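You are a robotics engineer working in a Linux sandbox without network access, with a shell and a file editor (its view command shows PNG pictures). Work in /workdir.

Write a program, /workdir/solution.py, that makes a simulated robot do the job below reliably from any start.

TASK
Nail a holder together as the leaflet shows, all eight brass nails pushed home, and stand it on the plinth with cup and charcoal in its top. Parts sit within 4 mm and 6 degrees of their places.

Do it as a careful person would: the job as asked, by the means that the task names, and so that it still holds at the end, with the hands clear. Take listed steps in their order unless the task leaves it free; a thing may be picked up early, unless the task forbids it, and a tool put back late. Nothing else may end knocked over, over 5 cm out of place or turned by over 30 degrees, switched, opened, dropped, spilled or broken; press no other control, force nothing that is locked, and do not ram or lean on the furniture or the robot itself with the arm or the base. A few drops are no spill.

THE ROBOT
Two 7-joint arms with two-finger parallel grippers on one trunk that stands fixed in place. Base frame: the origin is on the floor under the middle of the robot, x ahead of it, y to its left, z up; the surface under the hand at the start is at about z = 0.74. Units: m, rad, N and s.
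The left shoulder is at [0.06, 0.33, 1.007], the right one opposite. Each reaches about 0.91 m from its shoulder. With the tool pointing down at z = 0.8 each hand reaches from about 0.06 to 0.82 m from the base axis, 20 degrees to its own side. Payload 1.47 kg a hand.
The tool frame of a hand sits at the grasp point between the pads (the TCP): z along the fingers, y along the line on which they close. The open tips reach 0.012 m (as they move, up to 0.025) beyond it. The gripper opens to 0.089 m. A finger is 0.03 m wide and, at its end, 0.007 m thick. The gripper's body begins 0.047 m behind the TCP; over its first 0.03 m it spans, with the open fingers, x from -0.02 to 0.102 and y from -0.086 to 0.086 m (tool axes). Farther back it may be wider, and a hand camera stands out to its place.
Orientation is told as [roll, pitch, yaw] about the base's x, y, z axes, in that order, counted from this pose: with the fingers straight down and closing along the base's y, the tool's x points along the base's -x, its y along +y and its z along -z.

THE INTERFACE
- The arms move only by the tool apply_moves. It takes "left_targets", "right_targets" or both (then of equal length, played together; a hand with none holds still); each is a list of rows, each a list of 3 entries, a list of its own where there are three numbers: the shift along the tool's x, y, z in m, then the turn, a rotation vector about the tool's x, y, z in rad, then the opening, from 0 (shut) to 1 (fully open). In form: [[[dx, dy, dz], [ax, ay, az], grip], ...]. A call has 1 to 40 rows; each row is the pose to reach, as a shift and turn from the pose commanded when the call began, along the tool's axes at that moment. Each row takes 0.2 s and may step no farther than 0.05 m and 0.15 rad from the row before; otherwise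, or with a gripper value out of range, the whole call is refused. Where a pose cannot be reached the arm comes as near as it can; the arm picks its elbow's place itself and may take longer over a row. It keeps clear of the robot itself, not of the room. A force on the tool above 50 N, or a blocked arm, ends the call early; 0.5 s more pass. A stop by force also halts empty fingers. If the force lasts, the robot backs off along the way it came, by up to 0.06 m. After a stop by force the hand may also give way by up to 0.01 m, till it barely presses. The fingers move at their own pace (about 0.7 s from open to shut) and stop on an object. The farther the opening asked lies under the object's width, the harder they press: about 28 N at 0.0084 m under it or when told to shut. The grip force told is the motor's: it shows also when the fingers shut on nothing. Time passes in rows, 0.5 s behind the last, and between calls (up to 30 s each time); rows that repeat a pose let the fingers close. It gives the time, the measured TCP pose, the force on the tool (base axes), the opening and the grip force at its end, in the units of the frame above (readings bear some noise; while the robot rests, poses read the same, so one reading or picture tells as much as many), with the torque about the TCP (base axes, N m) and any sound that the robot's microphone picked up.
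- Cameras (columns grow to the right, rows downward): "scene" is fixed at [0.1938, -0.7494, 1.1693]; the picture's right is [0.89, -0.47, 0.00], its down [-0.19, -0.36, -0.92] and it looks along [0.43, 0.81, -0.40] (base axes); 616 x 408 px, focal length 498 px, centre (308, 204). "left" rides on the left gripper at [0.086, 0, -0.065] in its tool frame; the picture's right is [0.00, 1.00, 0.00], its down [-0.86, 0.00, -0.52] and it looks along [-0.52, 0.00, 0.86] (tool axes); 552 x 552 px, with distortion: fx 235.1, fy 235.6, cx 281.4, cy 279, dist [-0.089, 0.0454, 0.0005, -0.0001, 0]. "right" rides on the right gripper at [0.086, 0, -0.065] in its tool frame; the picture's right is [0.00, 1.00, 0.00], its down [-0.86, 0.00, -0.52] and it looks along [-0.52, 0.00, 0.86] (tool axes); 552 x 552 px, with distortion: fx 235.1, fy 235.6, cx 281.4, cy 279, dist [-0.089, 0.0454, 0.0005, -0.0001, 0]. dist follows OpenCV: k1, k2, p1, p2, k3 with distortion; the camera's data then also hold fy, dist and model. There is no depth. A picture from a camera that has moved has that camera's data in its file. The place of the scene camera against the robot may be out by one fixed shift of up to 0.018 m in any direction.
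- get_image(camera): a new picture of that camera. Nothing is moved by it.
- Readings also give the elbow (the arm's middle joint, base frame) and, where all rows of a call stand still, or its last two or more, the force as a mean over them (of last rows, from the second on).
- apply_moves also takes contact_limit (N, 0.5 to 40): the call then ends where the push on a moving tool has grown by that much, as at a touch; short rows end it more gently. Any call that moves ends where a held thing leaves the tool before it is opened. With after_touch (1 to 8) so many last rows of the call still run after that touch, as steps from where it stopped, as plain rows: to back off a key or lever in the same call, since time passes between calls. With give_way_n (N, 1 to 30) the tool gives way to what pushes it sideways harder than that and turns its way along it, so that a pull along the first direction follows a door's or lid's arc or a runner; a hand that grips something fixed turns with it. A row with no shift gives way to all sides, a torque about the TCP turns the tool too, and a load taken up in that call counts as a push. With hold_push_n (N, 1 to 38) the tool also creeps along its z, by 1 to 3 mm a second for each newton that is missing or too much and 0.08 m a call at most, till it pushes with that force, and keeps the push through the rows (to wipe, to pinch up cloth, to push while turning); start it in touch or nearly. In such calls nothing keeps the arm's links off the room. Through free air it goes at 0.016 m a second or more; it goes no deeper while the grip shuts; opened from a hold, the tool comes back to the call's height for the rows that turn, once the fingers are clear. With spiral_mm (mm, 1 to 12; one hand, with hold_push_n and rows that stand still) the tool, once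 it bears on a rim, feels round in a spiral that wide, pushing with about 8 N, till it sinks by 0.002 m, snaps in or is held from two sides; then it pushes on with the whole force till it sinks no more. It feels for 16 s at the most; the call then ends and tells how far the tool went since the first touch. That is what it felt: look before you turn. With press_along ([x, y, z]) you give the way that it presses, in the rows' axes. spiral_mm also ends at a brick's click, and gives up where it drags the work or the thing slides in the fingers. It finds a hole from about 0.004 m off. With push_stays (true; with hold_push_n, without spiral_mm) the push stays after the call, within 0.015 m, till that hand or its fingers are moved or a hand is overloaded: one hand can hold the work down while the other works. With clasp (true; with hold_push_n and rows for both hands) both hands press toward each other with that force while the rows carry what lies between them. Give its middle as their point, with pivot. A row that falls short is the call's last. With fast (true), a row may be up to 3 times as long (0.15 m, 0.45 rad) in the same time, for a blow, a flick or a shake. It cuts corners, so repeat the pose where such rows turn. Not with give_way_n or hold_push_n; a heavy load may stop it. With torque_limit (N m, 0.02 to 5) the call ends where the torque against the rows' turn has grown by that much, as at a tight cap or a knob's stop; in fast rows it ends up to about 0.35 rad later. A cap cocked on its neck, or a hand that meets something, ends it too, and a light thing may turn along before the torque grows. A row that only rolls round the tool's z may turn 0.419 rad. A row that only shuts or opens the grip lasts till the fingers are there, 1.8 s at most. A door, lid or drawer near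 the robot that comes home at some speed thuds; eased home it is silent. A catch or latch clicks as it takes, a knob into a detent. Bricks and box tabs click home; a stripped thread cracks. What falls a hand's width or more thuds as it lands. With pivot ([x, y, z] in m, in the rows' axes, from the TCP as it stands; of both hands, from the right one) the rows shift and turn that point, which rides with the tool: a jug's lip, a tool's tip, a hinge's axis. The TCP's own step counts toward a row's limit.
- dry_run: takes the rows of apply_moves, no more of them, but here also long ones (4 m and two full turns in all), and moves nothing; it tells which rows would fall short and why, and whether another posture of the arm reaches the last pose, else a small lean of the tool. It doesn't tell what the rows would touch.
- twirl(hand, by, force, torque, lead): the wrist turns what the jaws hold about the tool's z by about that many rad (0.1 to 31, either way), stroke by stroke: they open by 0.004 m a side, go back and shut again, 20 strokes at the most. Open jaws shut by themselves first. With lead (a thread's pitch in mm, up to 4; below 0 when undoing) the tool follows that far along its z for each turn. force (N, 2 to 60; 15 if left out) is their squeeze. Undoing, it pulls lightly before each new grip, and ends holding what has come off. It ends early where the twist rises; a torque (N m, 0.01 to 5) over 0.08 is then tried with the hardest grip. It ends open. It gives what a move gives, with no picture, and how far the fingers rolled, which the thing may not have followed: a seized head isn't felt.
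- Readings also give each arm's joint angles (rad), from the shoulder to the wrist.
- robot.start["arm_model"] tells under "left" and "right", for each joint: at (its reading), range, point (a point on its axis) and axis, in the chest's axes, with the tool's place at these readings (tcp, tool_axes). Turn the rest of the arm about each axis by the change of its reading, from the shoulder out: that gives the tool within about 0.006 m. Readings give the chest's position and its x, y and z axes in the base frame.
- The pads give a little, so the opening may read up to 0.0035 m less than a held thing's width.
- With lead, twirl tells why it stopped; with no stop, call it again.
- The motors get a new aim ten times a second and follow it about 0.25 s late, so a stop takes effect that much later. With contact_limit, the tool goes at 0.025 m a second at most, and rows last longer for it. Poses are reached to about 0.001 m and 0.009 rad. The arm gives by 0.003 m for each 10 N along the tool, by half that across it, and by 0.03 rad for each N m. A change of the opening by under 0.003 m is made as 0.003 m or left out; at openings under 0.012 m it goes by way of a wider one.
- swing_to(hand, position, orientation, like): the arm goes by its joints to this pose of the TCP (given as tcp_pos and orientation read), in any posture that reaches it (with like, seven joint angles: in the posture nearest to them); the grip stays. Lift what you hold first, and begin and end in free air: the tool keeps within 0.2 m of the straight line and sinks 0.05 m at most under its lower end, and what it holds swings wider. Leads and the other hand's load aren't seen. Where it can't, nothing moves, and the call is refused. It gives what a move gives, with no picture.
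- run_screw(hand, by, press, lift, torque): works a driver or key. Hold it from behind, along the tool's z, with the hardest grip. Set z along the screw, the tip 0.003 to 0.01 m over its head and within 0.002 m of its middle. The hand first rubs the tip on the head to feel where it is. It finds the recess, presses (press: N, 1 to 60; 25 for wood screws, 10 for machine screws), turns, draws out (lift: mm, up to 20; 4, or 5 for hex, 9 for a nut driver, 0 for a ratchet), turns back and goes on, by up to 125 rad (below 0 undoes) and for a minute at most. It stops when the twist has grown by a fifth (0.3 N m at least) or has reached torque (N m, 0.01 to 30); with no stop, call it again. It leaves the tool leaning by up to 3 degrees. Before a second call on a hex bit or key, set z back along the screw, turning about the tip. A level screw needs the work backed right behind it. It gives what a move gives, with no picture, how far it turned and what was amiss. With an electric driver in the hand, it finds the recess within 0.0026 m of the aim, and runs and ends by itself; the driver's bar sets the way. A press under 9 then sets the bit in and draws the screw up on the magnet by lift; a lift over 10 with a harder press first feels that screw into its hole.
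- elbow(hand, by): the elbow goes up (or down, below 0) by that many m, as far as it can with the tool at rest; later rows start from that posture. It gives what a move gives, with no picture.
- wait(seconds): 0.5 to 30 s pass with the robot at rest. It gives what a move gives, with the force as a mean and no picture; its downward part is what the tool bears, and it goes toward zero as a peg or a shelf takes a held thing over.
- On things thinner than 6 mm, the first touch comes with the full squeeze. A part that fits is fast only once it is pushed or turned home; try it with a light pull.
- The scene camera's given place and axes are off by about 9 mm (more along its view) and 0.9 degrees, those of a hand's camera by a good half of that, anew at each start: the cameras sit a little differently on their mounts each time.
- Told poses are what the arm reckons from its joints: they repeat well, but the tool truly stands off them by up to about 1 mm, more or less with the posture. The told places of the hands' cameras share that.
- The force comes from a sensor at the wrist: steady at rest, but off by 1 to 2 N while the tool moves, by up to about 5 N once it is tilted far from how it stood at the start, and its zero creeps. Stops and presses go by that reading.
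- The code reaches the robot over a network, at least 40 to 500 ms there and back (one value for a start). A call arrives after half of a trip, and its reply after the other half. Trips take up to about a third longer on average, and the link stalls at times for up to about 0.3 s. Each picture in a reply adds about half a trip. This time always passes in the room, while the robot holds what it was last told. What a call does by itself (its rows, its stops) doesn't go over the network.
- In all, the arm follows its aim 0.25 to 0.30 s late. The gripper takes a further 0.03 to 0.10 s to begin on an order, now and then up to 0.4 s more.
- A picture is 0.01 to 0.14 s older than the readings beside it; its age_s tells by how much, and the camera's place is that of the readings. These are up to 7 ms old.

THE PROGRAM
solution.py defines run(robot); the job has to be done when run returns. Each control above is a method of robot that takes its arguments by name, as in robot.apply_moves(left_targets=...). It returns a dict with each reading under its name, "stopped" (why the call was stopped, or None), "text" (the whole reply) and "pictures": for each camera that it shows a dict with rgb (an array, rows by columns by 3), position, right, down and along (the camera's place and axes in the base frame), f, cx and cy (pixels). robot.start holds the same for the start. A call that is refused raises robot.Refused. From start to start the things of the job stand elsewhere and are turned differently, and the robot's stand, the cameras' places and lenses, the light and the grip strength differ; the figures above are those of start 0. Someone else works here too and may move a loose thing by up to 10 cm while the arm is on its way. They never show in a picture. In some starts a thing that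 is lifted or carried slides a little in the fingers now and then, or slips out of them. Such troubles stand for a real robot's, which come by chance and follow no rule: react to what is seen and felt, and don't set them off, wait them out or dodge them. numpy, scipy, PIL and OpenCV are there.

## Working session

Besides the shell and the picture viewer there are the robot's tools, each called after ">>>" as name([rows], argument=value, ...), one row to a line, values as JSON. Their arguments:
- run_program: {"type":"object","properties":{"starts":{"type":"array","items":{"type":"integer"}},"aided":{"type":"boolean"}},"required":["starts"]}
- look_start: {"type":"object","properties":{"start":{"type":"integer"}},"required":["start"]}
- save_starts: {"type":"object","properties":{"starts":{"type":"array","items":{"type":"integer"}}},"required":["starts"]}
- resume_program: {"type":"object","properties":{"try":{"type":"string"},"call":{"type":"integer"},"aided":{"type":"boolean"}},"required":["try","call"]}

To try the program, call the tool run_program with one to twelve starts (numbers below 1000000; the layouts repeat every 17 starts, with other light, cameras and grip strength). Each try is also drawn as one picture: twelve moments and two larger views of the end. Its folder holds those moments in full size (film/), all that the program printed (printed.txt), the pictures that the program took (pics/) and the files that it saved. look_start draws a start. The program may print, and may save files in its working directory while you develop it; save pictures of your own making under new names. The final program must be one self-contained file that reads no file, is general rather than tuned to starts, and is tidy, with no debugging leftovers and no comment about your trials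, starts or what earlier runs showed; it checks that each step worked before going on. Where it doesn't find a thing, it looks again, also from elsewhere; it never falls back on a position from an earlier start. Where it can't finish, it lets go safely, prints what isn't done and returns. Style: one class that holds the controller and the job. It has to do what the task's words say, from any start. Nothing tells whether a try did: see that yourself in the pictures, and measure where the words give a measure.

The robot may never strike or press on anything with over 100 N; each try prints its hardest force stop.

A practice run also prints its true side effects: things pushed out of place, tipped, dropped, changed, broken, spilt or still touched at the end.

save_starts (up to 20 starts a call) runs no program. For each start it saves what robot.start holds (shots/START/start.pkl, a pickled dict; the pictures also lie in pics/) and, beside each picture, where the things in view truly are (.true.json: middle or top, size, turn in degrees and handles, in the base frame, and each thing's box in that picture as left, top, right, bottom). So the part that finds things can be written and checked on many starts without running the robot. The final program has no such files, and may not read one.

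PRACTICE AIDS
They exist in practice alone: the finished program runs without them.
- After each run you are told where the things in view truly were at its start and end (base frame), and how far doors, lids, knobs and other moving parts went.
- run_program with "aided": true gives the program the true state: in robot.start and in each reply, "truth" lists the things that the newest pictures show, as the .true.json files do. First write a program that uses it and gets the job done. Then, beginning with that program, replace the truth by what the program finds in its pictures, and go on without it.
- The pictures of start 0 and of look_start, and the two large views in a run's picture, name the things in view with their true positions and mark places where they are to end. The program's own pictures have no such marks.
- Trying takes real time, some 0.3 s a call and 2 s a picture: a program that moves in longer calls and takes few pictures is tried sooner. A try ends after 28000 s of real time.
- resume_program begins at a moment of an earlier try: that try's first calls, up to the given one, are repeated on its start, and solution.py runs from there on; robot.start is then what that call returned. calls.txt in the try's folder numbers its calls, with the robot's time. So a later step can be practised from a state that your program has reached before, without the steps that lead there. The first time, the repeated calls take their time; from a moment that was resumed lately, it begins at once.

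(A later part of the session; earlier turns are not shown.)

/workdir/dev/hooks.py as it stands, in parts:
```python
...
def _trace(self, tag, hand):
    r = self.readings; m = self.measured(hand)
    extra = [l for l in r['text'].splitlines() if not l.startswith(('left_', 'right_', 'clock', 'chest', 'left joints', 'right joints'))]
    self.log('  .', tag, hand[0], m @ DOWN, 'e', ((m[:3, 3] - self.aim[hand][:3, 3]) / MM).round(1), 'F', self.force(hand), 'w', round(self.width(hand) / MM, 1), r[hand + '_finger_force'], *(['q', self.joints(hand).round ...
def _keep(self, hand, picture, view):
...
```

```bash
cd /workdir && sed -n 1,94p src/b_shape.py; grep -n "^def clearance" -A40 src/*.py | cut -d- -f3- | cut -c1-200; cat dev/lib.py | head -80
```

```text
# Shapes: corners, edges with the normals of their two faces, and convex solids as rows of planes.

def convex(corners):
    corners = np.array(corners, float) * MM
    hull = ConvexHull(corners)
    edges, faces = [], []
    for i, neighbours in enumerate(hull.neighbors):
        for k, j in enumerate(neighbours):
            if j > i and hull.equations[i, :3] @ hull.equations[j, :3] < 0.96:
                edges.append(np.delete(hull.simplices[i], k))
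                faces.append(hull.equations[[i, j], :3])
    return SimpleNamespace(corners=corners, edges=np.array(edges), faces=np.array(faces),
                           solids=[np.unique(hull.equations.round(5), axis=0)])


def box(x, y, z):
    return convex(list(itertools.product(x, y, z)))


def ring(outline, face):
    """The edges of a closed outline that runs anticlockwise round its material; face is 1 on top, -1 below."""
    corners = np.array(outline, float) * MM
    index = np.arange(len(corners))
    outward = unit(np.cross(np.roll(corners, -1, 0) - corners, [0, 0, 1]))
    return SimpleNamespace(corners=corners, edges=np.c_[index, np.roll(index, -1)], solids=[],
                           faces=np.stack([outward, np.tile([0.0, 0.0, face], (len(index), 1))], 1))


def filling(shape):
    """The same body without edges."""
    return SimpleNamespace(corners=shape.corners, edges=shape.edges[:0], faces=shape.faces[:0], solids=shape.solids)


def union(*shapes):
    first = np.cumsum([0] + [len(s.corners) for s in shapes])
    return SimpleNamespace(corners=np.vstack([s.corners for s in shapes]),
                           edges=np.vstack([s.edges + n for s, n in zip(shapes, first)]),
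                           faces=np.vstack([s.faces for s in shapes]), solids=sum((s.solids for s in shapes), []))


def joined(*parts):
    """Parts as one body, without the seams."""
    def bare(part):
        keep = gap_to(part.corners[part.edges].mean(1), union(*[p for p in parts if p is not part]).solids) > 0.6 * MM
        return SimpleNamespace(corners=part.corners, edges=part.edges[keep], faces=part.faces[keep], solids=part.solids)

    return union(*map(bare, parts))


def solids_at(shape, pose):
    back = inverse(pose)
    return [planes @ back for planes in shape.solids]


def moved(shape, pose):
    return SimpleNamespace(corners=carry(pose, shape.corners), edges=shape.edges,
                           faces=shape.faces @ pose[:3, :3].T, solids=solids_at(shape, pose))


def edge_samples(shape, spacing=3 * MM):
    """Points along the edges, with the edges' directions and faces."""
    start, end = shape.corners[shape.edges[:, 0]], shape.corners[shape.edges[:, 1]]
    counts = np.round(norm(end - start) / spacing).astype(int)
    edge = np.repeat(np.arange(len(counts)), counts)
    part = np.concatenate([(np.arange(n) + 0.7) / (n + 0.4) for n in counts])[:, None]
    return SimpleNamespace(points=start[edge] * (1 - part) + end[edge] * part, along=unit(end - start)[edge],
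                           faces=shape.faces[edge], edge=edge, part=part)


def hidden(eye, points, solids):
    """Which points have a solid between themselves and the eye."""
    out = np.zeros(len(points), bool)
    rays = points - eye
    for planes in solids:
        height, rate = planes[:, :3] @ eye + planes[:, 3] + 0.3 * MM, planes[:, :3] @ rays.T
        crossing = -height[:, None] / np.where(abs(rate) < 1e-12, 1e-12, rate)
        out |= np.where(rate <= -1e-12, crossing, 0).max(0) < np.where(rate > -1e-12, crossing, 1).min(0)
    return out


def grown(solids, margin):
    return [planes - [0, 0, 0, margin] for planes in solids]


def gap_to(points, solids):
    """A lower bound of each point's distance from the solids."""
    columns, out = np.vstack([points.reshape(-1, 3).T, np.ones(points.size // 3)]), np.full(points.size // 3, np.inf)
    for planes in solids:
        out = np.minimum(out, (planes @ columns).max(0))
    return out.reshape(points.shape[:-1])


src/f_job.py:39:def clearance(poses, width, items, load=None):
    """The room to spare between the things and a hand with its load, at each of the poses."""
    points, room = hand_probes(int(round(width / MM)))
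    if load:
        outline = np.vstack([load.shape.corners, edge_samples(load.shape, 15 * MM).points])
        points, room = np.vstack([points, carry(load.pose, outline)]), np.r_[room, np.zeros(len(outline))]
    return (gaps(np.array([carry(pose, points) for pose in poses]), items) - room).min(1)


def ways_out(poses):
    """Where a hand withdraws to from each of the poses: up if it points down, else back."""
    return np.where(poses[..., 2:3, 2:3] < -STEEP, shift(z=0.07) @ poses, poses @ shift(z=-0.07))


def access(poses, width, items):
    """The room to spare for a hand on its way to and from each of the poses."""
    return np.min([clearance(stage, width, items) for stage in np.linspace(poses, ways_out(poses), 3)], 0)


def sure(grip):
    """Whether it is known how a thing will sit in a grip."""
    return grip.play < 8 * MM


def can_pass(first, second):
    """Whether the first grip leaves room for another hand to have the second."""
    return sure(first) and clearance([second.tool], second.opening, [hand_at(first.tool, first.opening)])[0] > MM


def squeeze(room):
    """The cost of having little room."""
    return np.interp(room / MM, (-100, 0, 1.5, 5), (1000, 7, 2, 0))


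def sits(item, pose, slack=4 * MM):
    """Whether no corner of a thing stands out by more than the slack from the room that it has at a pose."""
    room = CHARCOAL_ROOM if item.shape is CHARCOAL else item.shape
    return gap_to(carry(inverse(pose) @ item.pose, item.shape.corners), room.solids).max() < slack


class Job:
import glob,pickle,sys,time,os
for f in sorted(glob.glob('/workdir/src/[a-z]_*.py')): pass
exec(''.join(open(f).read() for f in sorted(glob.glob('/workdir/src/[a-z]_*.py'))))
np.set_printoptions(suppress=True,linewidth=200)
def load(run): return [pickle.load(open(f,'rb')) for f in sorted(glob.glob(run+'/p[0-9]*.pkl'))]
def overlay(view,items,S=600,pad=15,gamma=0.7,others=(),window=None,spacing=2*MM):
    uv=[]; sol=sum((solids_at(s,p) for s,p in items),[])+list(others)
    for s,p in items:
        sm=edge_samples(s,spacing); i=visible_edges(view,sm,p,sol); uv.append(project(view,carry(p,sm.points[i])))
    uv=np.vstack(uv) if uv else np.zeros((0,2))
    if window is not None: c=np.array(window[:2]); h=window[2]
    elif len(uv): c=(uv.min(0)+uv.max(0))/2; h=(uv.max(0)-uv.min(0)).max()/2+pad
    else: c=np.array([276,276]); h=276
    k=S/(2*h); im=cv2.warpAffine((255*(view.rgb[:,:,::-1]/255.)**gamma).astype(np.uint8),np.array([[k,0,-(c[0]-h)*k],[0,k,-(c[1]-h)*k]]),(S,S),flags=cv2.INTER_CUBIC)
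    for q in (uv-c+h)*k: cv2.circle(im,(int(q[0]*8),int(q[1]*8)),7,(255,255,0),-1,cv2.LINE_AA,3)
    return im
def sheet(ims,cols,name='tmp/m.png',labels=None):
    ims=[np.ascontiguousarray(i) for i in ims]
    if labels is not None:
        for i,l in zip(ims,labels): cv2.putText(i,str(l),(4,16),0,0.5,(0,255,255),1,cv2.LINE_AA)
    H=max(i.shape[0] for i in ims); W=max(i.shape[1] for i in ims)
    ims=[cv2.copyMakeBorder(i,0,H-i.shape[0],0,W-i.shape[1],0) for i in ims]
    while len(ims)%cols: ims.append(np.zeros_like(ims[0]))
    cv2.imwrite('/workdir/'+name,np.vstack([np.hstack(ims[i:i+cols]) for i in range(0,len(ims),cols)]))
def shapefit(make,par,pose,views,spread,mount=None,reaches=(5,4,3,2,2,1.5,1.5),perview=False,others=(),pspread=3.0):
    names=list(par); p0=np.array([par[n] for n in names],float); n=len(names)
    base=make(**par); sm=edge_samples(base,2*MM); E=base.edges[sm.edge]
    sp=np.r_[spread,[pspread*MM]*n,[0.005]*3+[0.01]*3 if mount is not None else [1e-7]*6,([0.0003]*3+[0.001]*3)*len(views) if perview else []]
    x=np.zeros(len(sp)); cams=[v.camera.copy() for v in views]; cache={}
    def shp(x):
        key=x[6:6+n].tobytes()
        if key not in cache: cache[key]=make(**dict(zip(names,p0+x[6:6+n]/MM)))
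        return cache[key]
    def pts(x):
        C=shp(x).corners; return carry(pose@nudge(x),C[E[:,0]]*(1-sm.part)+C[E[:,1]]*sm.part)
    def cam(x,k): return cams[k]@nudge(x[6+n:12+n])@(nudge(x[12+n+6*k:]) if perview else np.eye(4))
    for reach in reaches:
        P=pts(x); T=pose@nudge(x); obs=[]; sm.points=carry(inverse(T),P)
        for k,v in enumerate(views):
            v.camera=cam(x,k); i=visible_edges(v,sm,T,solids_at(shp(x),T)+list(others))
            if len(i): obs.append((k,i)+find_edges(v,P[i],sm.along[i]@T[:3,:3].T,reach))
        def mis(x):
            P=pts(x); return np.concatenate([dot(project(views[k],P[i],cam(x,k))-f,a) for k,i,f,a,w in obs])
        w=np.concatenate([o[4] for o in obs]); x=solve(mis,w,sp,reach*0.6,x); r=mis(x)
    print('n',len(r),'score',(w*np.exp(-r*r)).mean().round(3),'med',np.median(abs(r[w>0.5])).round(3))
    for k,v in enumerate(views): v.camera=cam(x,k)
    out={k:round(float(v),2) for k,v in zip(names,p0+x[6:6+n]/MM)}; T=pose@nudge(x)
    print(out,(T[:3,3]/MM).round(1),(rotvec(T)/DEG).round(2)); 
    if mount is not None: print('mount',(x[6+n:12+n]*1000).round(2))
    return out,T
MOUNT = shift(0.0868, 0.0007, -0.0643) @ turn(y=-31.1 * DEG) @ turn(z=90 * DEG)
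def survey_run(s): return sorted(glob.glob('/workdir/runs/00[567]_start%d'%s))[-1]
def all_truth(P):
    out=[]
    for p in P:
        for t in p['truth'] or []:
            if not any(t['name']==u['name'] and norm(np.array(t['centre'])-u['centre'])<0.004 for u in out): out.append(t)
    return out
def view_of(p,corr=None,margin=None):
    v=make_view(p,inverse(p['tool'])@told_camera(p),inverse(told_camera(p))@p['camera'] if corr is None else corr,p['width'],(margin or 2.5)*MM); v.hand=p['cam']
    if 'widths' in p: o=OTHER[v.hand]; v.partner=solids_of([hand_at(p['aim'][o],p['widths'][o])])
    return v
def survey(s):
    P=load(survey_run(s)); C=pickle.load(open('/workdir/tmp/cal.pkl','rb'))[s]
    return [view_of(p,C[p['cam']][1]) for p in P],C[LEFT][0],all_truth(P)
def true_things(T,J):
    o=[('jig',JIG,J)]
    for t in T:
        c=t['centre']; B=shift(c[0],c[1],0.74); y=t.get('yaw',0)*DEG; n=t['name']
        if n=='small plinth': o.append(('plinth',PLINTH,B@turn(z=y)))
        if n=='tin cup': o.append(('cup',CUP,B@turn(z=y)))
        if n=='charcoal tablet': o.append(('charcoal',CHARCOAL,B))
        if n=='nail block': o.append(('nail block',NAIL_BLOCK,B@turn(z=y+np.pi/2)))
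        if n=='slotted block': o.append(('slotted',SLOTTED_BLOCK,B@turn(z=y)))
        if n=='panel rest': o.append(('rack',RACK,B@turn(z=y+np.pi/2)))
        if n=='leaflet': o.append(('leaflet',LEAFLET,B@turn(z=y+np.pi/2)@shift(-0.0975)))
        if n=='drilled side panel': o.append(('side',SIDE_PANEL,B@turn(z=y+np.pi)@SIDE_REST))
        if n=='drilled keyhole panel': o.append(('face',FACE_PANEL,B@turn(z=y+np.pi)@FACE_REST))
    return o
def known_solids(s,V,J,T):
```

```bash
cd /workdir && for f in $(grep -l "met something" runs/0[34]*/log.txt); do echo $f; grep -B3 "met something" $f | grep "stopped" | sed "s/the force on the tool changed by as much as was asked/CONTACT/; s/; the commanded pose.*//" | cut -c1-150; done
```

```text
runs/035_start138/log.txt
#155 373s   . move l <[640.6 85.6 795.6] [-0.2 -0.6 0.3]> e [0.2 0.6 32.9] F [0 0.6 0.9] w 34.8 0 stopped in row 5 (left hand): CONTACT
runs/036_start206/log.txt
#84 183s   . move l <[645 95.2 772.9] [0.1 8.8 -0.1]> e [1.2 -0.1 8.4] F [-0.5 0.2 0.5] w 30.8 0 stopped in row 4 (left hand): CONTACT
runs/036_start211/log.txt
#754 1382s   . move r <[546.5 -364.7 908.3] [1.8 -2.9 112.5]> e [-0.5 0.2 19.3] F [0.3 0 0.9] w 0 22.7 stopped in row 3 (right hand): CONTACT
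#781 1476s   . move r <[548 -366.8 909.9] [9 3.5 -1.9]> e [-0.4 0.2 19.5] F [0.4 0.2 0.8] w 0 23.5 stopped in row 3 (right hand): CONTACT
#806 1570s   . move r <[547.4 -365.4 909] [8.3 -3.6 65.2]> e [0.4 -0.3 19.4] F [0.2 0.7 1.5] w 0 23 stopped in row 3 (right hand): CONTACT
runs/036_start214/log.txt
#866 1596s   . move r <[514.4 9.1 781.5] [0.1 -3.1 -85.1]> e [0.1 -0 6.1] F [1 -1.1 1] w 32.5 0.1 stopped in row 7 (right hand): CONTACT
runs/038_start228/log.txt
#391 863s   . move r <[390.6 192.7 782.4] [-1.8 -1.7 -115]> e [0.3 0.2 20.9] F [0.1 0.4 1.1] w 0 19.7 stops so far: 1, the hardest at 50 N stopped in 
#410 924s   . move l <[395.2 191.7 783.2] [-0.7 0.4 -69.2]> e [-0.1 -0.3 21.6] F [0.1 -0.7 -0.3] w 0 19.9 stops so far: 1, the hardest at 50 N stopped
#428 982s   . move l <[399.3 196.6 780.8] [6.4 -2.6 -135.1]> e [0.1 1.9 17.9] F [0.3 -0.6 -0.5] w 0 16.8 stops so far: 1, the hardest at 50 N stopped 
runs/038_start233/log.txt
#210 409s   . move r <[825.6 5.7 771.4] [11.4 41 -130]> e [-4.8 -3.2 6.8] F [0.3 -0.8 0.5] w 0 20.2 stopped in row 5 (right hand): CONTACT
#985 1912s   . move r <[793.2 -54.2 776.2] [-2.3 -19.9 22.5]> e [-0.4 -0.3 9.8] F [-1 -1 0.2] w 34 0 stopped in row 4 (right hand): CONTACT
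runs/038_start250/log.txt
#215 430s   . move r <[827.4 3 769.7] [-32.7 39 177.1]> e [-3.7 -4.3 6.1] F [-0.9 0.5 0.2] w 0 20.8 stopped in row 6 (right hand): CONTACT
#571 1276s   . move r <[826.6 -12.5 770] [34.7 35 -96.5]> e [-5.5 -3.3 6.2] F [-0.2 0.3 -1] w 0 23 stopped in row 7 (right hand): CONTACT
#1104 2465s   . move r <[825.8 -19.7 771.2] [27.3 41.7 -105.2]> e [-6 -4.8 7.5] F [0.6 0 -1.1] w 0 21.3 stopped in row 7 (right hand): CONTACT
#1285 2922s   . move r <[829.9 -15.8 768.9] [20.9 44.5 -112.9]> e [-3.4 -2.8 4.5] F [1 0.6 0.1] w 0 22.4 stopped in row 7 (right hand): CONTACT
#1472 3389s   . move r <[829.3 -5.7 769.2] [26.9 42.3 -104.3]> e [-3.3 -2.6 4.4] F [0.4 0.3 -0.7] w 0 20.6 stopped in row 8 (right hand): CONTACT
#1545 3569s   . move r <[825.3 -12.1 772.4] [31.9 34.8 -95.7]> e [-5.5 -4.6 7.4] F [0.7 0.4 -1.1] w 0 18.6 stopped in row 7 (right hand): CONTACT
#1860 4314s   . move r <[826.6 -10 769.9] [37.2 24.9 -93.1]> e [-5 -2.3 6] F [0.4 -0.1 -0.7] w 0 22.7 stopped in row 8 (right hand): CONTACT
#1933 4509s   . move r <[826.8 -16.8 772.9] [31.9 35.3 -99.6]> e [-5.5 -4.1 7.5] F [0.2 0.2 0.4] w 0 22.2 stopped in row 7 (right hand): CONTACT
#1971 4605s   . move r <[825.9 -14.1 769.9] [33.1 31.8 -99.2]> e [-4 -2.5 6] F [0.1 0.4 1] w 0 22.2 stopped in row 9 (right hand): CONTACT
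#2160 5085s   . move r <[828.4 -10.8 769.2] [29.6 40.1 -101]> e [-3.5 -2.5 4.6] F [0 -0.1 -0.1] w 0 22.6 stopped in row 10 (right hand): CONTACT
#2506 5893s   . move r <[825.6 -12.7 769.5] [35.8 27.5 -95.9]> e [-4 -1.5 4.9] F [-0.2 0.1 0.1] w 0 20.5 stopped in row 9 (right hand): CONTACT
#2692 6368s   . move r <[828 -11.8 768.9] [32.9 35.1 -98.2]> e [-3.7 -2.2 4.3] F [-1.1 -0.1 -0.4] w 0 21.9 stopped in row 10 (right hand): CONTACT
#2843 6763s   . move r <[831.2 -9.5 769] [22.7 43.9 -108.3]> e [-2.9 -3.5 5.3] F [-0.3 0.3 0.5] w 0 22.7 stopped in row 8 (right hand): CONTACT
#3407 8226s   . move r <[826.2 -11 770.5] [32.7 33 -98.2]> e [-3 -2.8 5.4] F [-0.6 0 0.7] w 0 23 stopped in row 9 (right hand): CONTACT
#3565 8626s   . move r <[824.7 -15 775.3] [33.8 31.6 -98.4]> e [-6 -3.5 10.5] F [-1 -0.8 2.7] w 0 22.5 stopped in row 7 (right hand): CONTACT
#3596 8708s   . move r <[827.6 -11.5 784] [-39.6 0.5 118.8]> e [0.6 0 23.7] F [-0.2 -0.5 0.7] w 0 21.1 stopped in row 3 (right hand): CONTACT
runs/041_start240/log.txt
#84 192s   . move l <[645.1 102.7 772.5] [-0 8 -0.3]> e [0.9 0 9.4] F [-0.9 -0.2 0.8] w 43.6 0.1 stopped in row 5 (left hand): CONTACT
#194 466s   . move l <[639.3 104.2 795.8] [-0.1 -0.1 0]> e [0 -0.5 34] F [-0.2 -0.5 1.2] w 42.9 0.1 stopped in row 5 (left hand): CONTACT
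#230 555s   . move l <[640 104.7 795.8] [-0.2 -0.4 0.2]> e [-0.1 -0.2 34] F [-0.7 -0.4 1.4] w 43.1 0.1 stopped in row 5 (left hand): CONTACT
#524 1238s   . move l <[639.6 84.2 795.8] [0 -0.5 -0.2]> e [-0.2 -0.5 33.4] F [-0.8 0.5 1.3] w 37.2 0 stopped in row 5 (left hand): CONTACT
#643 1538s   . move l <[639.1 72.5 796.3] [0.2 0.8 -1]> e [-0.2 0.2 33.7] F [-0.5 0.3 1] w 36.7 0.1 stopped in row 5 (left hand): CONTACT
#721 1737s   . move r <[638.7 72.9 796.4] [0.3 0.1 0.2]> e [-0.3 -0.1 33.7] F [-0.5 -0.3 0.3] w 35.6 0.1 stopped in row 5 (right hand): CONTACT
runs/041_start242/log.txt
#514 963s   . move l <[359.4 -13.3 780.1] [0.5 1.2 0.1]> e [-0.1 -0.3 18.2] F [0.4 -0.2 0.3] w 43.5 0.8 stopped in row 2 (left hand): CONTACT
#556 1069s   . move l <[360.2 -12.8 779.6] [1.1 2.4 -0.3]> e [0.4 0.1 17] F [0.7 0.2 0.2] w 43.5 0.3 stopped in row 3 (left hand): CONTACT
#593 1158s   . move r <[359.9 -12.5 778.6] [0.2 3.6 0.1]> e [-0.3 0.4 16.3] F [-0.4 0.1 -0.1] w 44.3 0.1 stopped in row 3 (right hand): CONTACT
#669 1340s   . move r <[366.7 -18.3 787.4] [16.9 33.8 -173.5]> e [0.2 0.3 13.8] F [-1.5 -0.4 -0.3] w 14.3 0.2 stopped in row 3 (right hand): CONTACT
```

```bash
cd /workdir && sed -n 80,140p dev/lib.py; dev/G 041_start242 0 1700 170 | grep -v "pinch?\|push?\|press\|refit\|base \|hole \|in hand\|peck\|pushed to" | head -120
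```

```text
def known_solids(s,V,J,T):
    O=true_things(T,J)
    if not any(o[0]=='leaflet' for o in O):
        c=J[:2,3]; p=search(V,LEAFLET,shift(z=0.74),c+(0.05,-0.15),c+(0.25,0.15),np.arange(-10,11,2)*DEG,1,5*MM)[0][1]
        O.append(('leaflet',LEAFLET,fit_pose(V,LEAFLET,p,[0.01,0.01,0.001,0.002,0.002,0.1],solids_at(JIG,J))[0]))
    return O,sum((solids_at(o[1],o[2]) for o in O),[])
class _Fake:
    Refused=KeyError
    def __init__(s,n): s.start=pickle.load(open('/workdir/shots/%d/start.pkl'%n,'rb'))
def offline_job(s):
    self=Job(_Fake(s)); O=pickle.load(open('/workdir/tmp/O%d.pkl'%s,'rb')); n={}
    SH={'jig':JIG,'plinth':PLINTH,'cup':CUP,'charcoal':CHARCOAL,'nail block':NAIL_BLOCK,'slotted':SLOTTED_BLOCK,'rack':RACK,'leaflet':LEAFLET,'side':SIDE_PANEL,'face':FACE_PANEL}
    for k,p in O:
        n[k]=n.get(k,0)+1
        self.note({'side':'side panel %d'%n[k],'face':'keyhole panel %d'%n[k],'slotted':'slotted block'}.get(k,k),SH[k],p@CHARCOAL_REST if k=='charcoal' else p)
    self.note('borders',BORDERS,self.things['jig'].pose)
    for i,p in enumerate(pickle.load(open('/workdir/tmp/N%d.pkl'%s,'rb'))): self.note('nail %d'%(i+1),NAIL,p)
    return self
Job.log=lambda *a:None
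def eul(p): return '%s %s'%((p[:3,3]/MM).round(),(Rotation.from_matrix((p@DOWN)[:3,:3]).as_euler('xyz')/DEG).round())
def restored(path):
    import io
    d = {k: v for k, v in globals().items() if isinstance(v, SimpleNamespace) and k.isupper()}
    for k, v in KINDS.items():
        d['kind ' + k] = v
        for i, g in enumerate(v.all_grips): d['grip %s %d' % (k, i)] = g
    class U(pickle.Unpickler):
        def persistent_load(s, k): return d[k]
    self = Job.__new__(Job); vars(self).update(U(open(path,'rb')).load()); return self
#0 0s === STEP find the things
#25 34s calibrated right 0.78 <[481.9 19.8 740] [-0 0 0.1]> <[4.5 -1.1 -2.7] [0.6 -0.3 0.7]>
#25 34s calibrated left 0.75 <[483.2 20.2 740] [-0 0 0.2]> <[4.6 1 3.8] [0.3 0 -0.7]>
#25 34s located side panel 1 0.52 <[358.3 285.8 780.2] [0 -3.5 80.6]>
#25 34s located side panel 2 0.50 <[310.7 293.4 780.1] [0 -3.5 80.7]>
#25 34s located plinth 0.50 <[305.2 36.6 739.9] [0 -0 172.3]>
#25 34s located nail block 0.58 <[361 -270.5 741] [-0 -0 -0]>
#25 34s located cup 0.43 <[600.8 -259.6 739.9] [-0 0 79.5]>
#25 34s located charcoal 0.45 <[301 -400.9 748.6] [0 -0 16]>
#25 34s nail 0.23 0.92 <[443.1 -276.5 744.5] [-112.2 90 0]>
#25 34s nail 0.22 0.92 <[436.3 -161.2 744.5] [64.1 90 0]>
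#25 34s nail 0.22 0.91 <[477.2 -225.5 744.5] [-167.1 90 0]>
#25 34s nail 0.22 0.90 <[280.7 -291.7 744.5] [16.1 90 0]>
#25 34s nail 0.21 0.91 <[531.9 -166.9 744.5] [129.9 90 0]>
#25 34s nail 0.21 0.93 <[537.3 -231.5 744.5] [-132 90 0]>
#25 34s nail 0.18 0.89 <[447.1 -463.3 744.5] [-160.3 90 0]>
#25 34s nail 0.17 0.94 <[663.3 -361.1 744.5] [-65.6 90 0]>
#25 34s === STEP stand side panel 1 in bay A
#25 34s fetch side panel 1 left 1.2 g1 left 0.0 g1
#42 90s sits side panel 1 0.91 <[0.2 -0.5 0] [0.1 0 0.1]>
#42 90s === STEP stand side panel 2 in bay A
#42 90s fetch side panel 2 left 2.3 g1 left 0.0 g1
#61 127s sits side panel 2 0.81 <[0.2 0.3 0.5] [0.4 -0 0.4]>
#78 155s fetch nail 2 right 0.1 g15 left 0.0 g1
#126 240s fetch nail 5 right 0.0 g15 left 0.1 g0
#150 286s TROUBLE the nail 5 slipped out of the left hand 
#180 331s fallen nail 0.20 [369.47 -16.94 744.5] 0.89 <[368.7 -17.7 744.5] [-93.8 90 0]>
#180 331s fetch nail 1 right 0.3 g15 left 0.1 g0
#234 426s fetch nail 3 right 0.1 g14 left 0.0 g0
#288 517s fetch nail 6 right 0.0 g14 left 0.0 g0
#345 615s === STEP 
#345 615s === STEP turn it over into bay B
#345 615s fetch trough left 0.0 g1 right 0.0 g15
#381 702s sits trough 0.81 <[-0.3 0.1 1.3] [0.1 -0.8 0]>
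#398 731s fetch nail 8 right 0.0 g15 left 0.3 g0
#452 825s fetch nail 7 right 0.2 g14 left 0.0 g0
#507 921s aside fallen nail 9 left 12.76 108
#515 964s TROUBLE the left hand met something 
#549 1023s fallen nail 0.21 [370.19 -17.63 744.5] 0.87 <[369.8 -17.9 744.5] [-99.8 90 0]>
#549 1023s aside fallen nail 10 left 14.08 108
#557 1070s TROUBLE the left hand met something 
#587 1121s fallen nail 0.18 [370.05 -16.26 744.5] 0.89 <[369.6 -18 744.5] [-101.6 90 0]>
#587 1121s aside fallen nail 11 right 12.23 108
#594 1159s TROUBLE the right hand met something 
#623 1214s fallen nail 0.16 [371.05 -16.81 744.5] 0.87 <[370.3 -17.9 744.5] [-91.9 90 0]>
#661 1324s fallen nail 0.28 [370.80 -27.68 744.5] 0.96 <[371.8 -27.6 742] [-13.9 5 -2.7]>
#661 1324s fetch fallen nail 13 right 8.3 g21 left 0.4 g0
#670 1341s TROUBLE the right hand met something 
#699 1397s fallen nail 0.15 [373.25 -35.48 744.5] 0.56 <[370.6 -36.8 744.5] [-82.9 90 0]>
#715 1420s fallen nail 0.08 [379.25 -120.98 756.5] 0.29 <[378 -125.5 748.2] [43.6 62.6 33.3]>
#728 1451s fallen nail 0.08 [278.75 17.01 761.9] 0.01 <[280.7 10.6 765] [-12.9 56.6 -9.6]>
#740 1471s fallen nail 0.08 [317.75 8.01 761.88] 0.04 <[325.3 9.9 766.6] [-11.6 -11.7 3.7]>
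#752 1497s fallen nail 0.07 [401.75 -21.98 834.94] 0.02 <[404.5 -24.4 832.4] [5.9 -8.2 0.5]>
#760 1515s fallen nail 0.07 [476.75 -59.48 841.15] 0.10 <[478.8 -50.4 833.7] [-111.6 63.1 -92.7]>
#777 1548s fallen nail 0.07 [335.75 -15.98 744.5] 0.13 <[338.5 -14.3 744.5] [-82.9 90 0]>
#827 1624s fallen nail 0.16 [371.54 -35.5 744.5] 0.65 <[371.3 -37.1 744.5] [-83.6 90 0]>
#827 1624s aside fallen nail 14 left 27.67 108
#867 1725s fallen nail 0.21 [457.37 -193.43 744.5] 0.91 <[458.6 -192.1 744.5] [126.8 90 0]>
#867 1725s fetch fallen nail 15 right 2.0 g25 left 1.0 g18 right 0.1 g0
#875 1754s refused 3 <[447.2 -291.2 845.6] [-47 24.7 -133]> [-0.45 0.37 0.19 2.07 0.58 1.39 -1.57]
#935 1846s fetch nail 4 right 4.5 g37 left 1.0 g29 right 0.0 g1
#978 1929s TROUBLE the nail 4 slipped out of the right hand 
#1005 1970s fallen nail 0.19 [532.66 -13.28 845.17] 0.51 <[534.5 -19.2 842.7] [-17.2 -5.6 3.9]>
#1016 1993s fallen nail 0.11 [330.16 51.21 761.86] 0.10 <[327.6 53.2 761.9] [102.7 90 0]>
#1027 2011s fallen nail 0.10 [501.16 -53.78 843.27] 0.17 <[494.4 -47.5 834] [105.7 2.2 -7.9]>
#1037 2035s fallen nail 0.08 [565.66 -127.28 756.5] 0.31 <[567.2 -126.9 747.7] [-101.6 4.4 -8.6]>
#1083 2099s fallen nail 0.18 [533.54 -13 845.23] 0.58 <[534.5 -18.8 842.7] [-17.6 -5.1 -6.2]>
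#1095 2122s fallen nail 0.09 [382.04 -127 756.5] 0.29 <[378.4 -125.1 752.7] [127.2 59.8 104.5]>
#1111 2152s fallen nail 0.08 [380.54 162.5 756.5] 0.27 <[381.6 166.5 747.7] [-10.4 4.5 -2.1]>
#1125 2181s fallen nail 0.07 [565.04 -127 756.5] 0.23 <[566.2 -127 750.3] [-109.7 8.2 -14.2]>
#1125 2181s TROUBLE a nail isn't to be seen 
#1172 2256s fallen nail 0.18 [532.04 -13 845.14] 0.43 <[531.8 -13.9 842.6] [1.1 1.7 -7.2]>
#1187 2284s fallen nail 0.14 [551.54 -62.5 761.63] 0.02 <[552.6 -69 759.1] [9.9 -12.3 -6.1]>
#1202 2306s fallen nail 0.12 [551.54 -32.5 761.63] 0.04 <[557.8 -29.9 761.6] [-41.8 90 0]>
#1216 2328s fallen nail 0.09 [380.54 162.5 756.5] 0.31 <[378.5 165.1 748] [-85 73.5 -70.5]>
#1232 2362s fallen nail 0.08 [335.54 -16 744.5] 0.00 <[341.6 -1.9 744.5] [84.1 90 0]>
#1232 2362s TROUBLE a nail isn't to be seen 
#1280 2437s fallen nail 0.21 [532.04 -13 845.14] 0.55 <[531.3 -18.7 842.6] [-16.2 6.9 -4.4]>
#1290 2456s fallen nail 0.11 [494.54 -62.5 842.87] 0.08 <[501.5 -57.1 836.9] [-111 -40 56.9]>
#1308 2492s fallen nail 0.10 [338.54 -16 744.5] 0.08 <[338.9 -11.3 742] [3.5 -0.8 -0.3]>
#1320 2523s fallen nail 0.09 [532.04 -7 762.83] 0.13 <[535.2 -10.2 761.4] [-50 -55.9 87.4]>
#1331 2544s fallen nail 0.09 [475.04 -70 841.71] 0.10 <[475.3 -61.4 841.7] [-4.4 90 0]>
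#1343 2570s fallen nail 0.09 [380.54 -122.5 756.5] 0.30 <[378.7 -125.4 751.4] [136.3 76.2 118.6]>
#1343 2570s TROUBLE a nail isn't to be seen 
#1392 2646s fallen nail 0.22 [532.04 -13 845.14] 0.68 <[532.7 -14.7 852.6] [157.2 -3.6 -11.2]>
#1392 2646s fetch fallen nail 16 left 0.9 g0 left 0.0 g0
#1397 2668s TROUBLE the left hand met something 
#1421 2716s fallen nail 0.19 [532.54 -17.42 845.16] 0.59 <[530.9 -15.6 853.2] [-170.2 11.3 -84.1]>
#1432 2739s fallen nail 0.11 [553.54 -26.42 761.50] 0.04 <[559.7 -29.7 761.5] [-43 90 0]>
#1440 2755s fallen nail 0.09 [495.04 -59.42 842.90] 0.14 <[492.8 -47.2 834.8] [-133.4 -73.8 127]>
#1452 2783s fallen nail 0.09 [349.54 53.07 744.5] 0.19 <[351 53.9 744.5] [-78.6 90 0]>
#1465 2805s fallen nail 0.08 [553.54 -59.42 761.51] 0.06 <[557.6 -55.7 759] [-0.1 0.4 -2]>
#1478 2824s fallen nail 0.08 [553.54 -81.92 761.51] 0.09 <[554.3 -81.2 761.5] [30 90 0]>
#1494 2855s fallen nail 0.08 [334.54 -15.92 744.5] 0.01 <[345.1 -8.4 742] [12.6 10.2 -31.8]>
#1506 2875s fallen nail 0.08 [490.54 -125.42 756.5] 0.01 <[490.7 -125.2 756.5] [0.5 90 0]>
#1551 2944s fallen nail 0.18 [533.54 -17.5 845.22] 0.36 <[530.6 -13.2 842.7] [5.6 -1.8 5.2]>
#1566 2970s fallen nail 0.10 [337.04 -16 744.5] 0.12 <[339 -12.2 742] [4.1 13.7 -4.3]>
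#1574 2988s fallen nail 0.10 [481.04 -56.5 842.08] 0.12 <[479.6 -48.8 842.1] [4.8 90 0]>
#1589 3017s fallen nail 0.09 [383.54 165.5 756.5] 0.29 <[378.9 165.6 749.6] [-141 86.2 -126.3]>
#1598 3038s fallen nail 0.09 [539.54 447.5 764] 0.09 <[537.7 448.7 764] [88.9 90 0]>
#1609 3063s fallen nail 0.08 [380.54 -125.5 756.5] 0.32 <[378.7 -124.9 751.9] [121.8 65 99.8]>
#1626 3091s fallen nail 0.08 [565.04 -127 756.5] 0.30 <[567.5 -125.5 746.4] [25.5 -36.2 -9.1]>
#1634 3110s fallen nail 0.06 [461.54 450.5 764] 0.03 <[462.1 450.5 764] [61.4 90 0]>
#1634 3110s TROUBLE a nail isn't to be seen 
#1682 3194s fallen nail 0.19 [532.04 -13 845.14] 0.67 <[531 -15.7 852.9] [-175.6 15.5 -112.7]>
#1682 3194s fetch fallen nail 17 left 0.6 g0 left 0.0 g0
```

```bash
cd /workdir && dev/G 041_start240 1310 1480 170 | grep -v "pinch?\|push?\|press" | head -60; dev/L 041_start240 1440 1478 190 | grep -v "pinch?\|push?"
```

```text
#1317 2963s === STEP push nail 3 home in keyhole panel 2
#1317 2963s fetch nail 7 right 0.9 g14 left 0.0 g1
#1321 2973s refit nail 7 0.95 <[552.6 -157.8 744.3] [160.4 89.9 -125.2]> by[-0.08 0.86 -0.23] [-0.08 0.06 0.34]
#1325 2981s TROUBLE the nail 7 slipped out of the right hand 
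#1349 3017s fallen nail 0.15 [552.20 -159.47 744.5] 0.96 <[551.4 -159.2 742] [0.2 -0.3 3.8]>
#1349 3017s fetch fallen nail 31 right 1.0 g19 left 0.0 g1
#1352 3038s refit fallen nail 31 0.95 <[551.1 -159.1 742] [0.1 -0.3 19]> by[-0.30 0.04 -0.02] [-0.00 0.00 0.21]
#1364 3058s refit fallen nail 31 0.93 <[423.2 -259.2 891.8] [101.7 -49 -15.3]> by[1.38 0.49 -1.32] [-0 0 -0]
#1372 3070s refit keyhole panel 2 0.90 <[533.4 96 833.1] [0.1 -3.6 -0.1]> by[-0.85 0.64 -0.21] [0.33 0.12 0.02]
#1372 3070s refit fallen nail 31 0.85 <[582.4 60.2 871] [-176.1 0.2 -90.1]> by[0.32 -0.26 -0.00] [0.61 -0 -0]
#1376 3078s refit keyhole panel 2 0.90 <[533.6 96.1 833.1] [0.1 -3.6 -0.1]> by[0.20 0.08 -0.06] [0.00 0.02 0.03]
#1376 3078s hole [-0.79 0.30 -0.05] 0.36
#1376 3078s refit fallen nail 31 0.82 <[581.8 53.7 867.6] [-176.4 -1.3 -90.2]> by[-0.13 -0.02 0.00] [-0.88 -0 -0]
#1376 3078s in hand <[-0 -0.3 21] [-0 0.3 90]> nominal <[0 0 20.6] [0 0 90]>
#1378 3082s peck [0.28 0.14 -0.60]
#1389 3096s pushed to [0.13 -0.13 15.10] [-0.1 0.2 0.6]
#1403 3117s === STEP push nail 4 home in keyhole panel 2
#1403 3117s aside fallen nail 30 left 4.82 108
#1407 3152s refit fallen nail 30 0.94 <[621.4 4.4 744.4] [2.2 90 -109.8]> by[0.22 0.78 -0.11] [-0.00 0.00 -2.68]
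#1443 3220s fallen nail 0.21 [362.99 18.31 744.5] 0.90 <[364.1 19.8 744.5] [117 90 0]>
#1443 3220s fetch fallen nail 32 left 2.0 g25 right 1.0 g21 left 0.1 g1
#1446 3234s refit fallen nail 32 0.95 <[363.9 19.9 745] [90 -0 -28.2]> by[-0.21 0.08 0.46] [-0.01 -0.04 -1.28]
#1458 3256s refit fallen nail 32 0.95 <[404.3 -259.1 793.8] [67.3 32.1 54.1]> by[0.08 -0.06 1.21] [12.45 -2.93 -0.85]
#1470 3276s refit fallen nail 32 0.92 <[423.1 -258.8 890.9] [133.2 61.9 46.9]> by[-0.42 0.64 -1.73] [-0 -0 0]
#1477 3288s TROUBLE the fallen nail 32 slipped out of the left hand 
#1440 3218s swing l <[365 20.3 823.1] [0.1 -0.2 -142.1]> e [0.3 0.7 -0.1] F [-0.3 0.2 -0.5] w 88.9 0 q [0.8 0.1 0 2.4 0 0.7 1.4]
#1441 3218s pic 306 l look<looks_at
#1442 3220s swing l <[341.4 11.7 823.2] [-0.1 -0.1 -82.1]> e [0.2 0.4 0] F [-0.3 0.2 -0.3] w 88.9 0 q [0.9 0.1 -0 2.4 0 0.7 2.6]
#1443 3220s pic 307 l look<looks_at
#1443 3220s fallen nail 0.2132 [362.994 18.3116 744.5] 0.9049 <[364.1 19.8 744.5] [117 90 0]>
#1443 3220s fetch fallen nail 32 left 2.0 g25 right 1.0 g21 left 0.1 g1
#1444 3232s swing l <[369.6 29.8 856.8] [-9.5 1.9 64.3]> e [0.1 -0 0.4] F [-0.2 0.2 -0.6] w 88.9 0.1 q [0.7 -0.1 0.1 2.5 -0 0.5 -1.2]
#1445 3234s swing l <[369.7 30.6 806.1] [0.2 0.1 63.2]> e [0.4 0.5 -0.3] F [0 -0.1 -0.1] w 88.9 0.1 q [0.7 0.1 0.1 2.4 -0 0.6 -1.3]
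#1446 3234s pic 308 l take<fetch
#1446 3234s refit fallen nail 32 0.9556 <[363.9 19.9 745] [90 -0 -28.2]> by [-0.213 0.0805 0.4652] [-0.0129 -0.0403 -1.2817]
#1447 3236s move l <[369.5 30.8 807.3] [0.1 0.1 61.6]> e [0.2 0.8 0.5] F [-0.3 -0.1 -0.2] w 15.6 0.1
#1448 3239s move l <[369.9 30.5 765.4] [0.1 0.1 61.6]> e [0.6 0.5 2.1] F [-0.3 0 0.3] w 15.6 0 stopped in row 10 (left hand): CONTACT
#1449 3240s move l <[369.9 30.5 765.4] [0.1 0.1 61.6]> e [0.6 0.5 0] F [-0.3 -0.1 0] w 8.8 28.2
#1450 3243s move l <[369.2 30.8 807.2] [0.1 0.1 61.6]> e [-0.1 0.8 0.4] F [-0.2 0 -0.5] w 8.8 28
#1451 3244s move r <[420.2 -299.9 960.1] [0.1 -0.1 89.9]> e [0.2 0.1 0.1] F [-0.5 -0.2 -0.2] w 13.6 0
#1452 3246s swing r <[399.7 -450.6 990.1] [0.1 -0.1 89.9]> e [-0.3 -0.6 0.1] F [-0.5 0 -0.2] w 13.6 0.1 q [-0.3 -0.4 -0.1 2.4 -0 1.2 1.2]
#1453 3249s swing l <[386.1 -173.5 835.1] [8.8 41.1 127.1]> e [1.1 0.7 0.2] F [0.4 0.7 -1.9] w 8.8 27.6 q [0.6 0.5 0.4 2.3 -0.1 -0.3 0]
#1454 3251s swing l <[388.5 -242.8 801.8] [37.6 27.4 167.2]> e [0.5 0.4 -0.3] F [0.6 0.6 -1.5] w 8.8 27.6 q [0.6 0.7 0.4 2 -0 -0.3 0.5]
#1455 3254s swing r <[385.7 -338.6 864.3] [-45.1 -7 -155.1]> e [0.4 0.2 0.4] F [-0.2 -0.2 0.1] w 13.6 0 q [-0.3 0.2 -0 2.2 0.5 1.4 -1]
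#1456 3254s pic 309 r hand_over<fetch
#1457 3256s move r <[441.9 -289.1 834.2] [-45.1 -7.1 -155.1]> e [0.3 0.2 0.2] F [-0.2 -0.2 -0.2] w 13.6 0.1
#1458 3256s pic 310 r hand_over<fetch
#1458 3256s refit fallen nail 32 0.9546 <[404.3 -259.1 793.8] [67.3 32.1 54.1]> by [0.0836 -0.061 1.2101] [12.457 -2.9378 -0.8507]
#1459 3258s move r <[440.9 -299.1 826.9] [-52.6 -11.5 -163.4]> e [-0.2 -0.1 0.1] F [-0.4 -0.6 -0.2] w 13.6 0
#1460 3260s move r <[430.8 -277.9 810] [-52.6 -11.5 -163.3]> e [-0.3 -0 0.3] F [-0.1 -0.5 -0.2] w 13.6 0.1
#1461 3262s move r <[430.7 -277.9 810] [-52.6 -11.5 -163.3]> e [-0.4 -0 0.3] F [-0.3 -0.4 -0.1] w 2 23.9
#1462 3262s move l <[388.1 -242.7 802.1] [37.5 27.5 167.1]> e [0.1 0.5 0] F [0.4 0.8 -1.5] w 15.6 0.1
#1463 3265s move l <[373.1 -196.1 850.9] [37.6 27.6 167.2]> e [0.7 -0.2 -0.3] F [0.3 0.9 -1.6] w 15.6 0
#1464 3266s move l <[372.2 -196.5 850.9] [37.6 27.6 167.2]> e [-0.2 -0.6 -0.3] F [0.2 0.8 -1.9] w 15.6 0
#1465 3269s swing l <[420 169.8 960.1] [0 0.1 179.7]> e [0 -0.2 0.1] F [0.6 0 -0.5] w 15.6 0.1 q [0.4 -0.2 0 2.3 0 1.1 0.4]
#1466 3270s swing r <[424.5 -296.1 885.9] [-47 -62 133.6]> e [0.2 0.2 0.1] F [0.1 -0.1 -0.2] w 2 24.5 q [-0.6 0.2 0.1 2.4 1.1 1.5 0.1]
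#1467 3274s swing l <[483.9 -185.8 941.6] [-69.9 -20.1 0.2]> e [0.2 -0.6 0.3] F [0.4 1.1 -2.2] w 15.6 0 q [0.6 0.4 0.2 1.9 2 0.7 1.9]
#1468 3274s pic 311 l hand_over<fetch
#1469 3276s move l <[416.8 -213.7 905.8] [-69.9 -20.2 0.2]> e [-0.1 -0.1 -0.1] F [0.7 1.7 -2] w 15.6 0.1
#1470 3276s pic 312 l hand_over<fetch
#1470 3276s refit fallen nail 32 0.9259 <[423.1 -258.8 890.9] [133.2 61.9 46.9]> by [-0.4272 0.6472 -1.7351] [-0 -0 0]
#1471 3277s move l <[417.6 -212 907] [-69.9 -20.2 0.2]> e [0.4 0.2 0.2] F [0.6 1.6 -2.2] w 15.6 0.1
#1472 3279s move l <[420.4 -240 897.4] [-69.9 -20.2 0.2]> e [-0.3 -0.6 -0.1] F [0.5 1.3 -2.3] w 15.6 0
#1473 3280s move l <[420.5 -239.9 897.4] [-69.9 -20.2 0.2]> e [-0.2 -0.5 -0.1] F [0.5 1.3 -2.2] w 8.8 27.9
#1474 3282s move r <[424.4 -296.2 885.7] [-46.9 -62 133.5]> e [0.1 0.1 -0.1] F [-0.3 -0.4 -0.1] w 14.1 0
#1475 3283s move r <[415.6 -362.4 908.5] [-46.9 -62 133.5]> e [-0.5 -0.3 0.2] F [-0.3 -0.2 0.1] w 14.1 0.2
#1476 3286s swing l <[443.6 -216.4 912] [-60.1 -18.2 -21.3]> e [-136.8 -347.4 2] F [1.7 1.4 -2.3] w 0 23.1 q [0.6 0.5 0.1 1.8 1.5 0.8 2.2] heard: thud, thud, thud stopped (left hand): the he
#1476 3286s unlike [0.24 0.21 0.17 -0.04 1.49 -0.16 1.83]
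#1477 3288s wait l <[441.1 -217.3 911.7] [-60.3 -18.2 -21.4]> e [0 0 0] F [0.1 0.8 -2] w 0 23.2 heard: thud
#1477 3288s TROUBLE the fallen nail 32 slipped out of the left hand 
#1477 3288s === STATE 1477 trouble
#1478 3290s swing l <[419.5 300.4 960.1] [-0.1 -0.1 -45.1]> e [-0.5 0.4 0.1] F [-0.1 -0.1 -0.3] w 0 22.6 q [0.1 -0.4 0 2.4 0 1.1 2.4]
```

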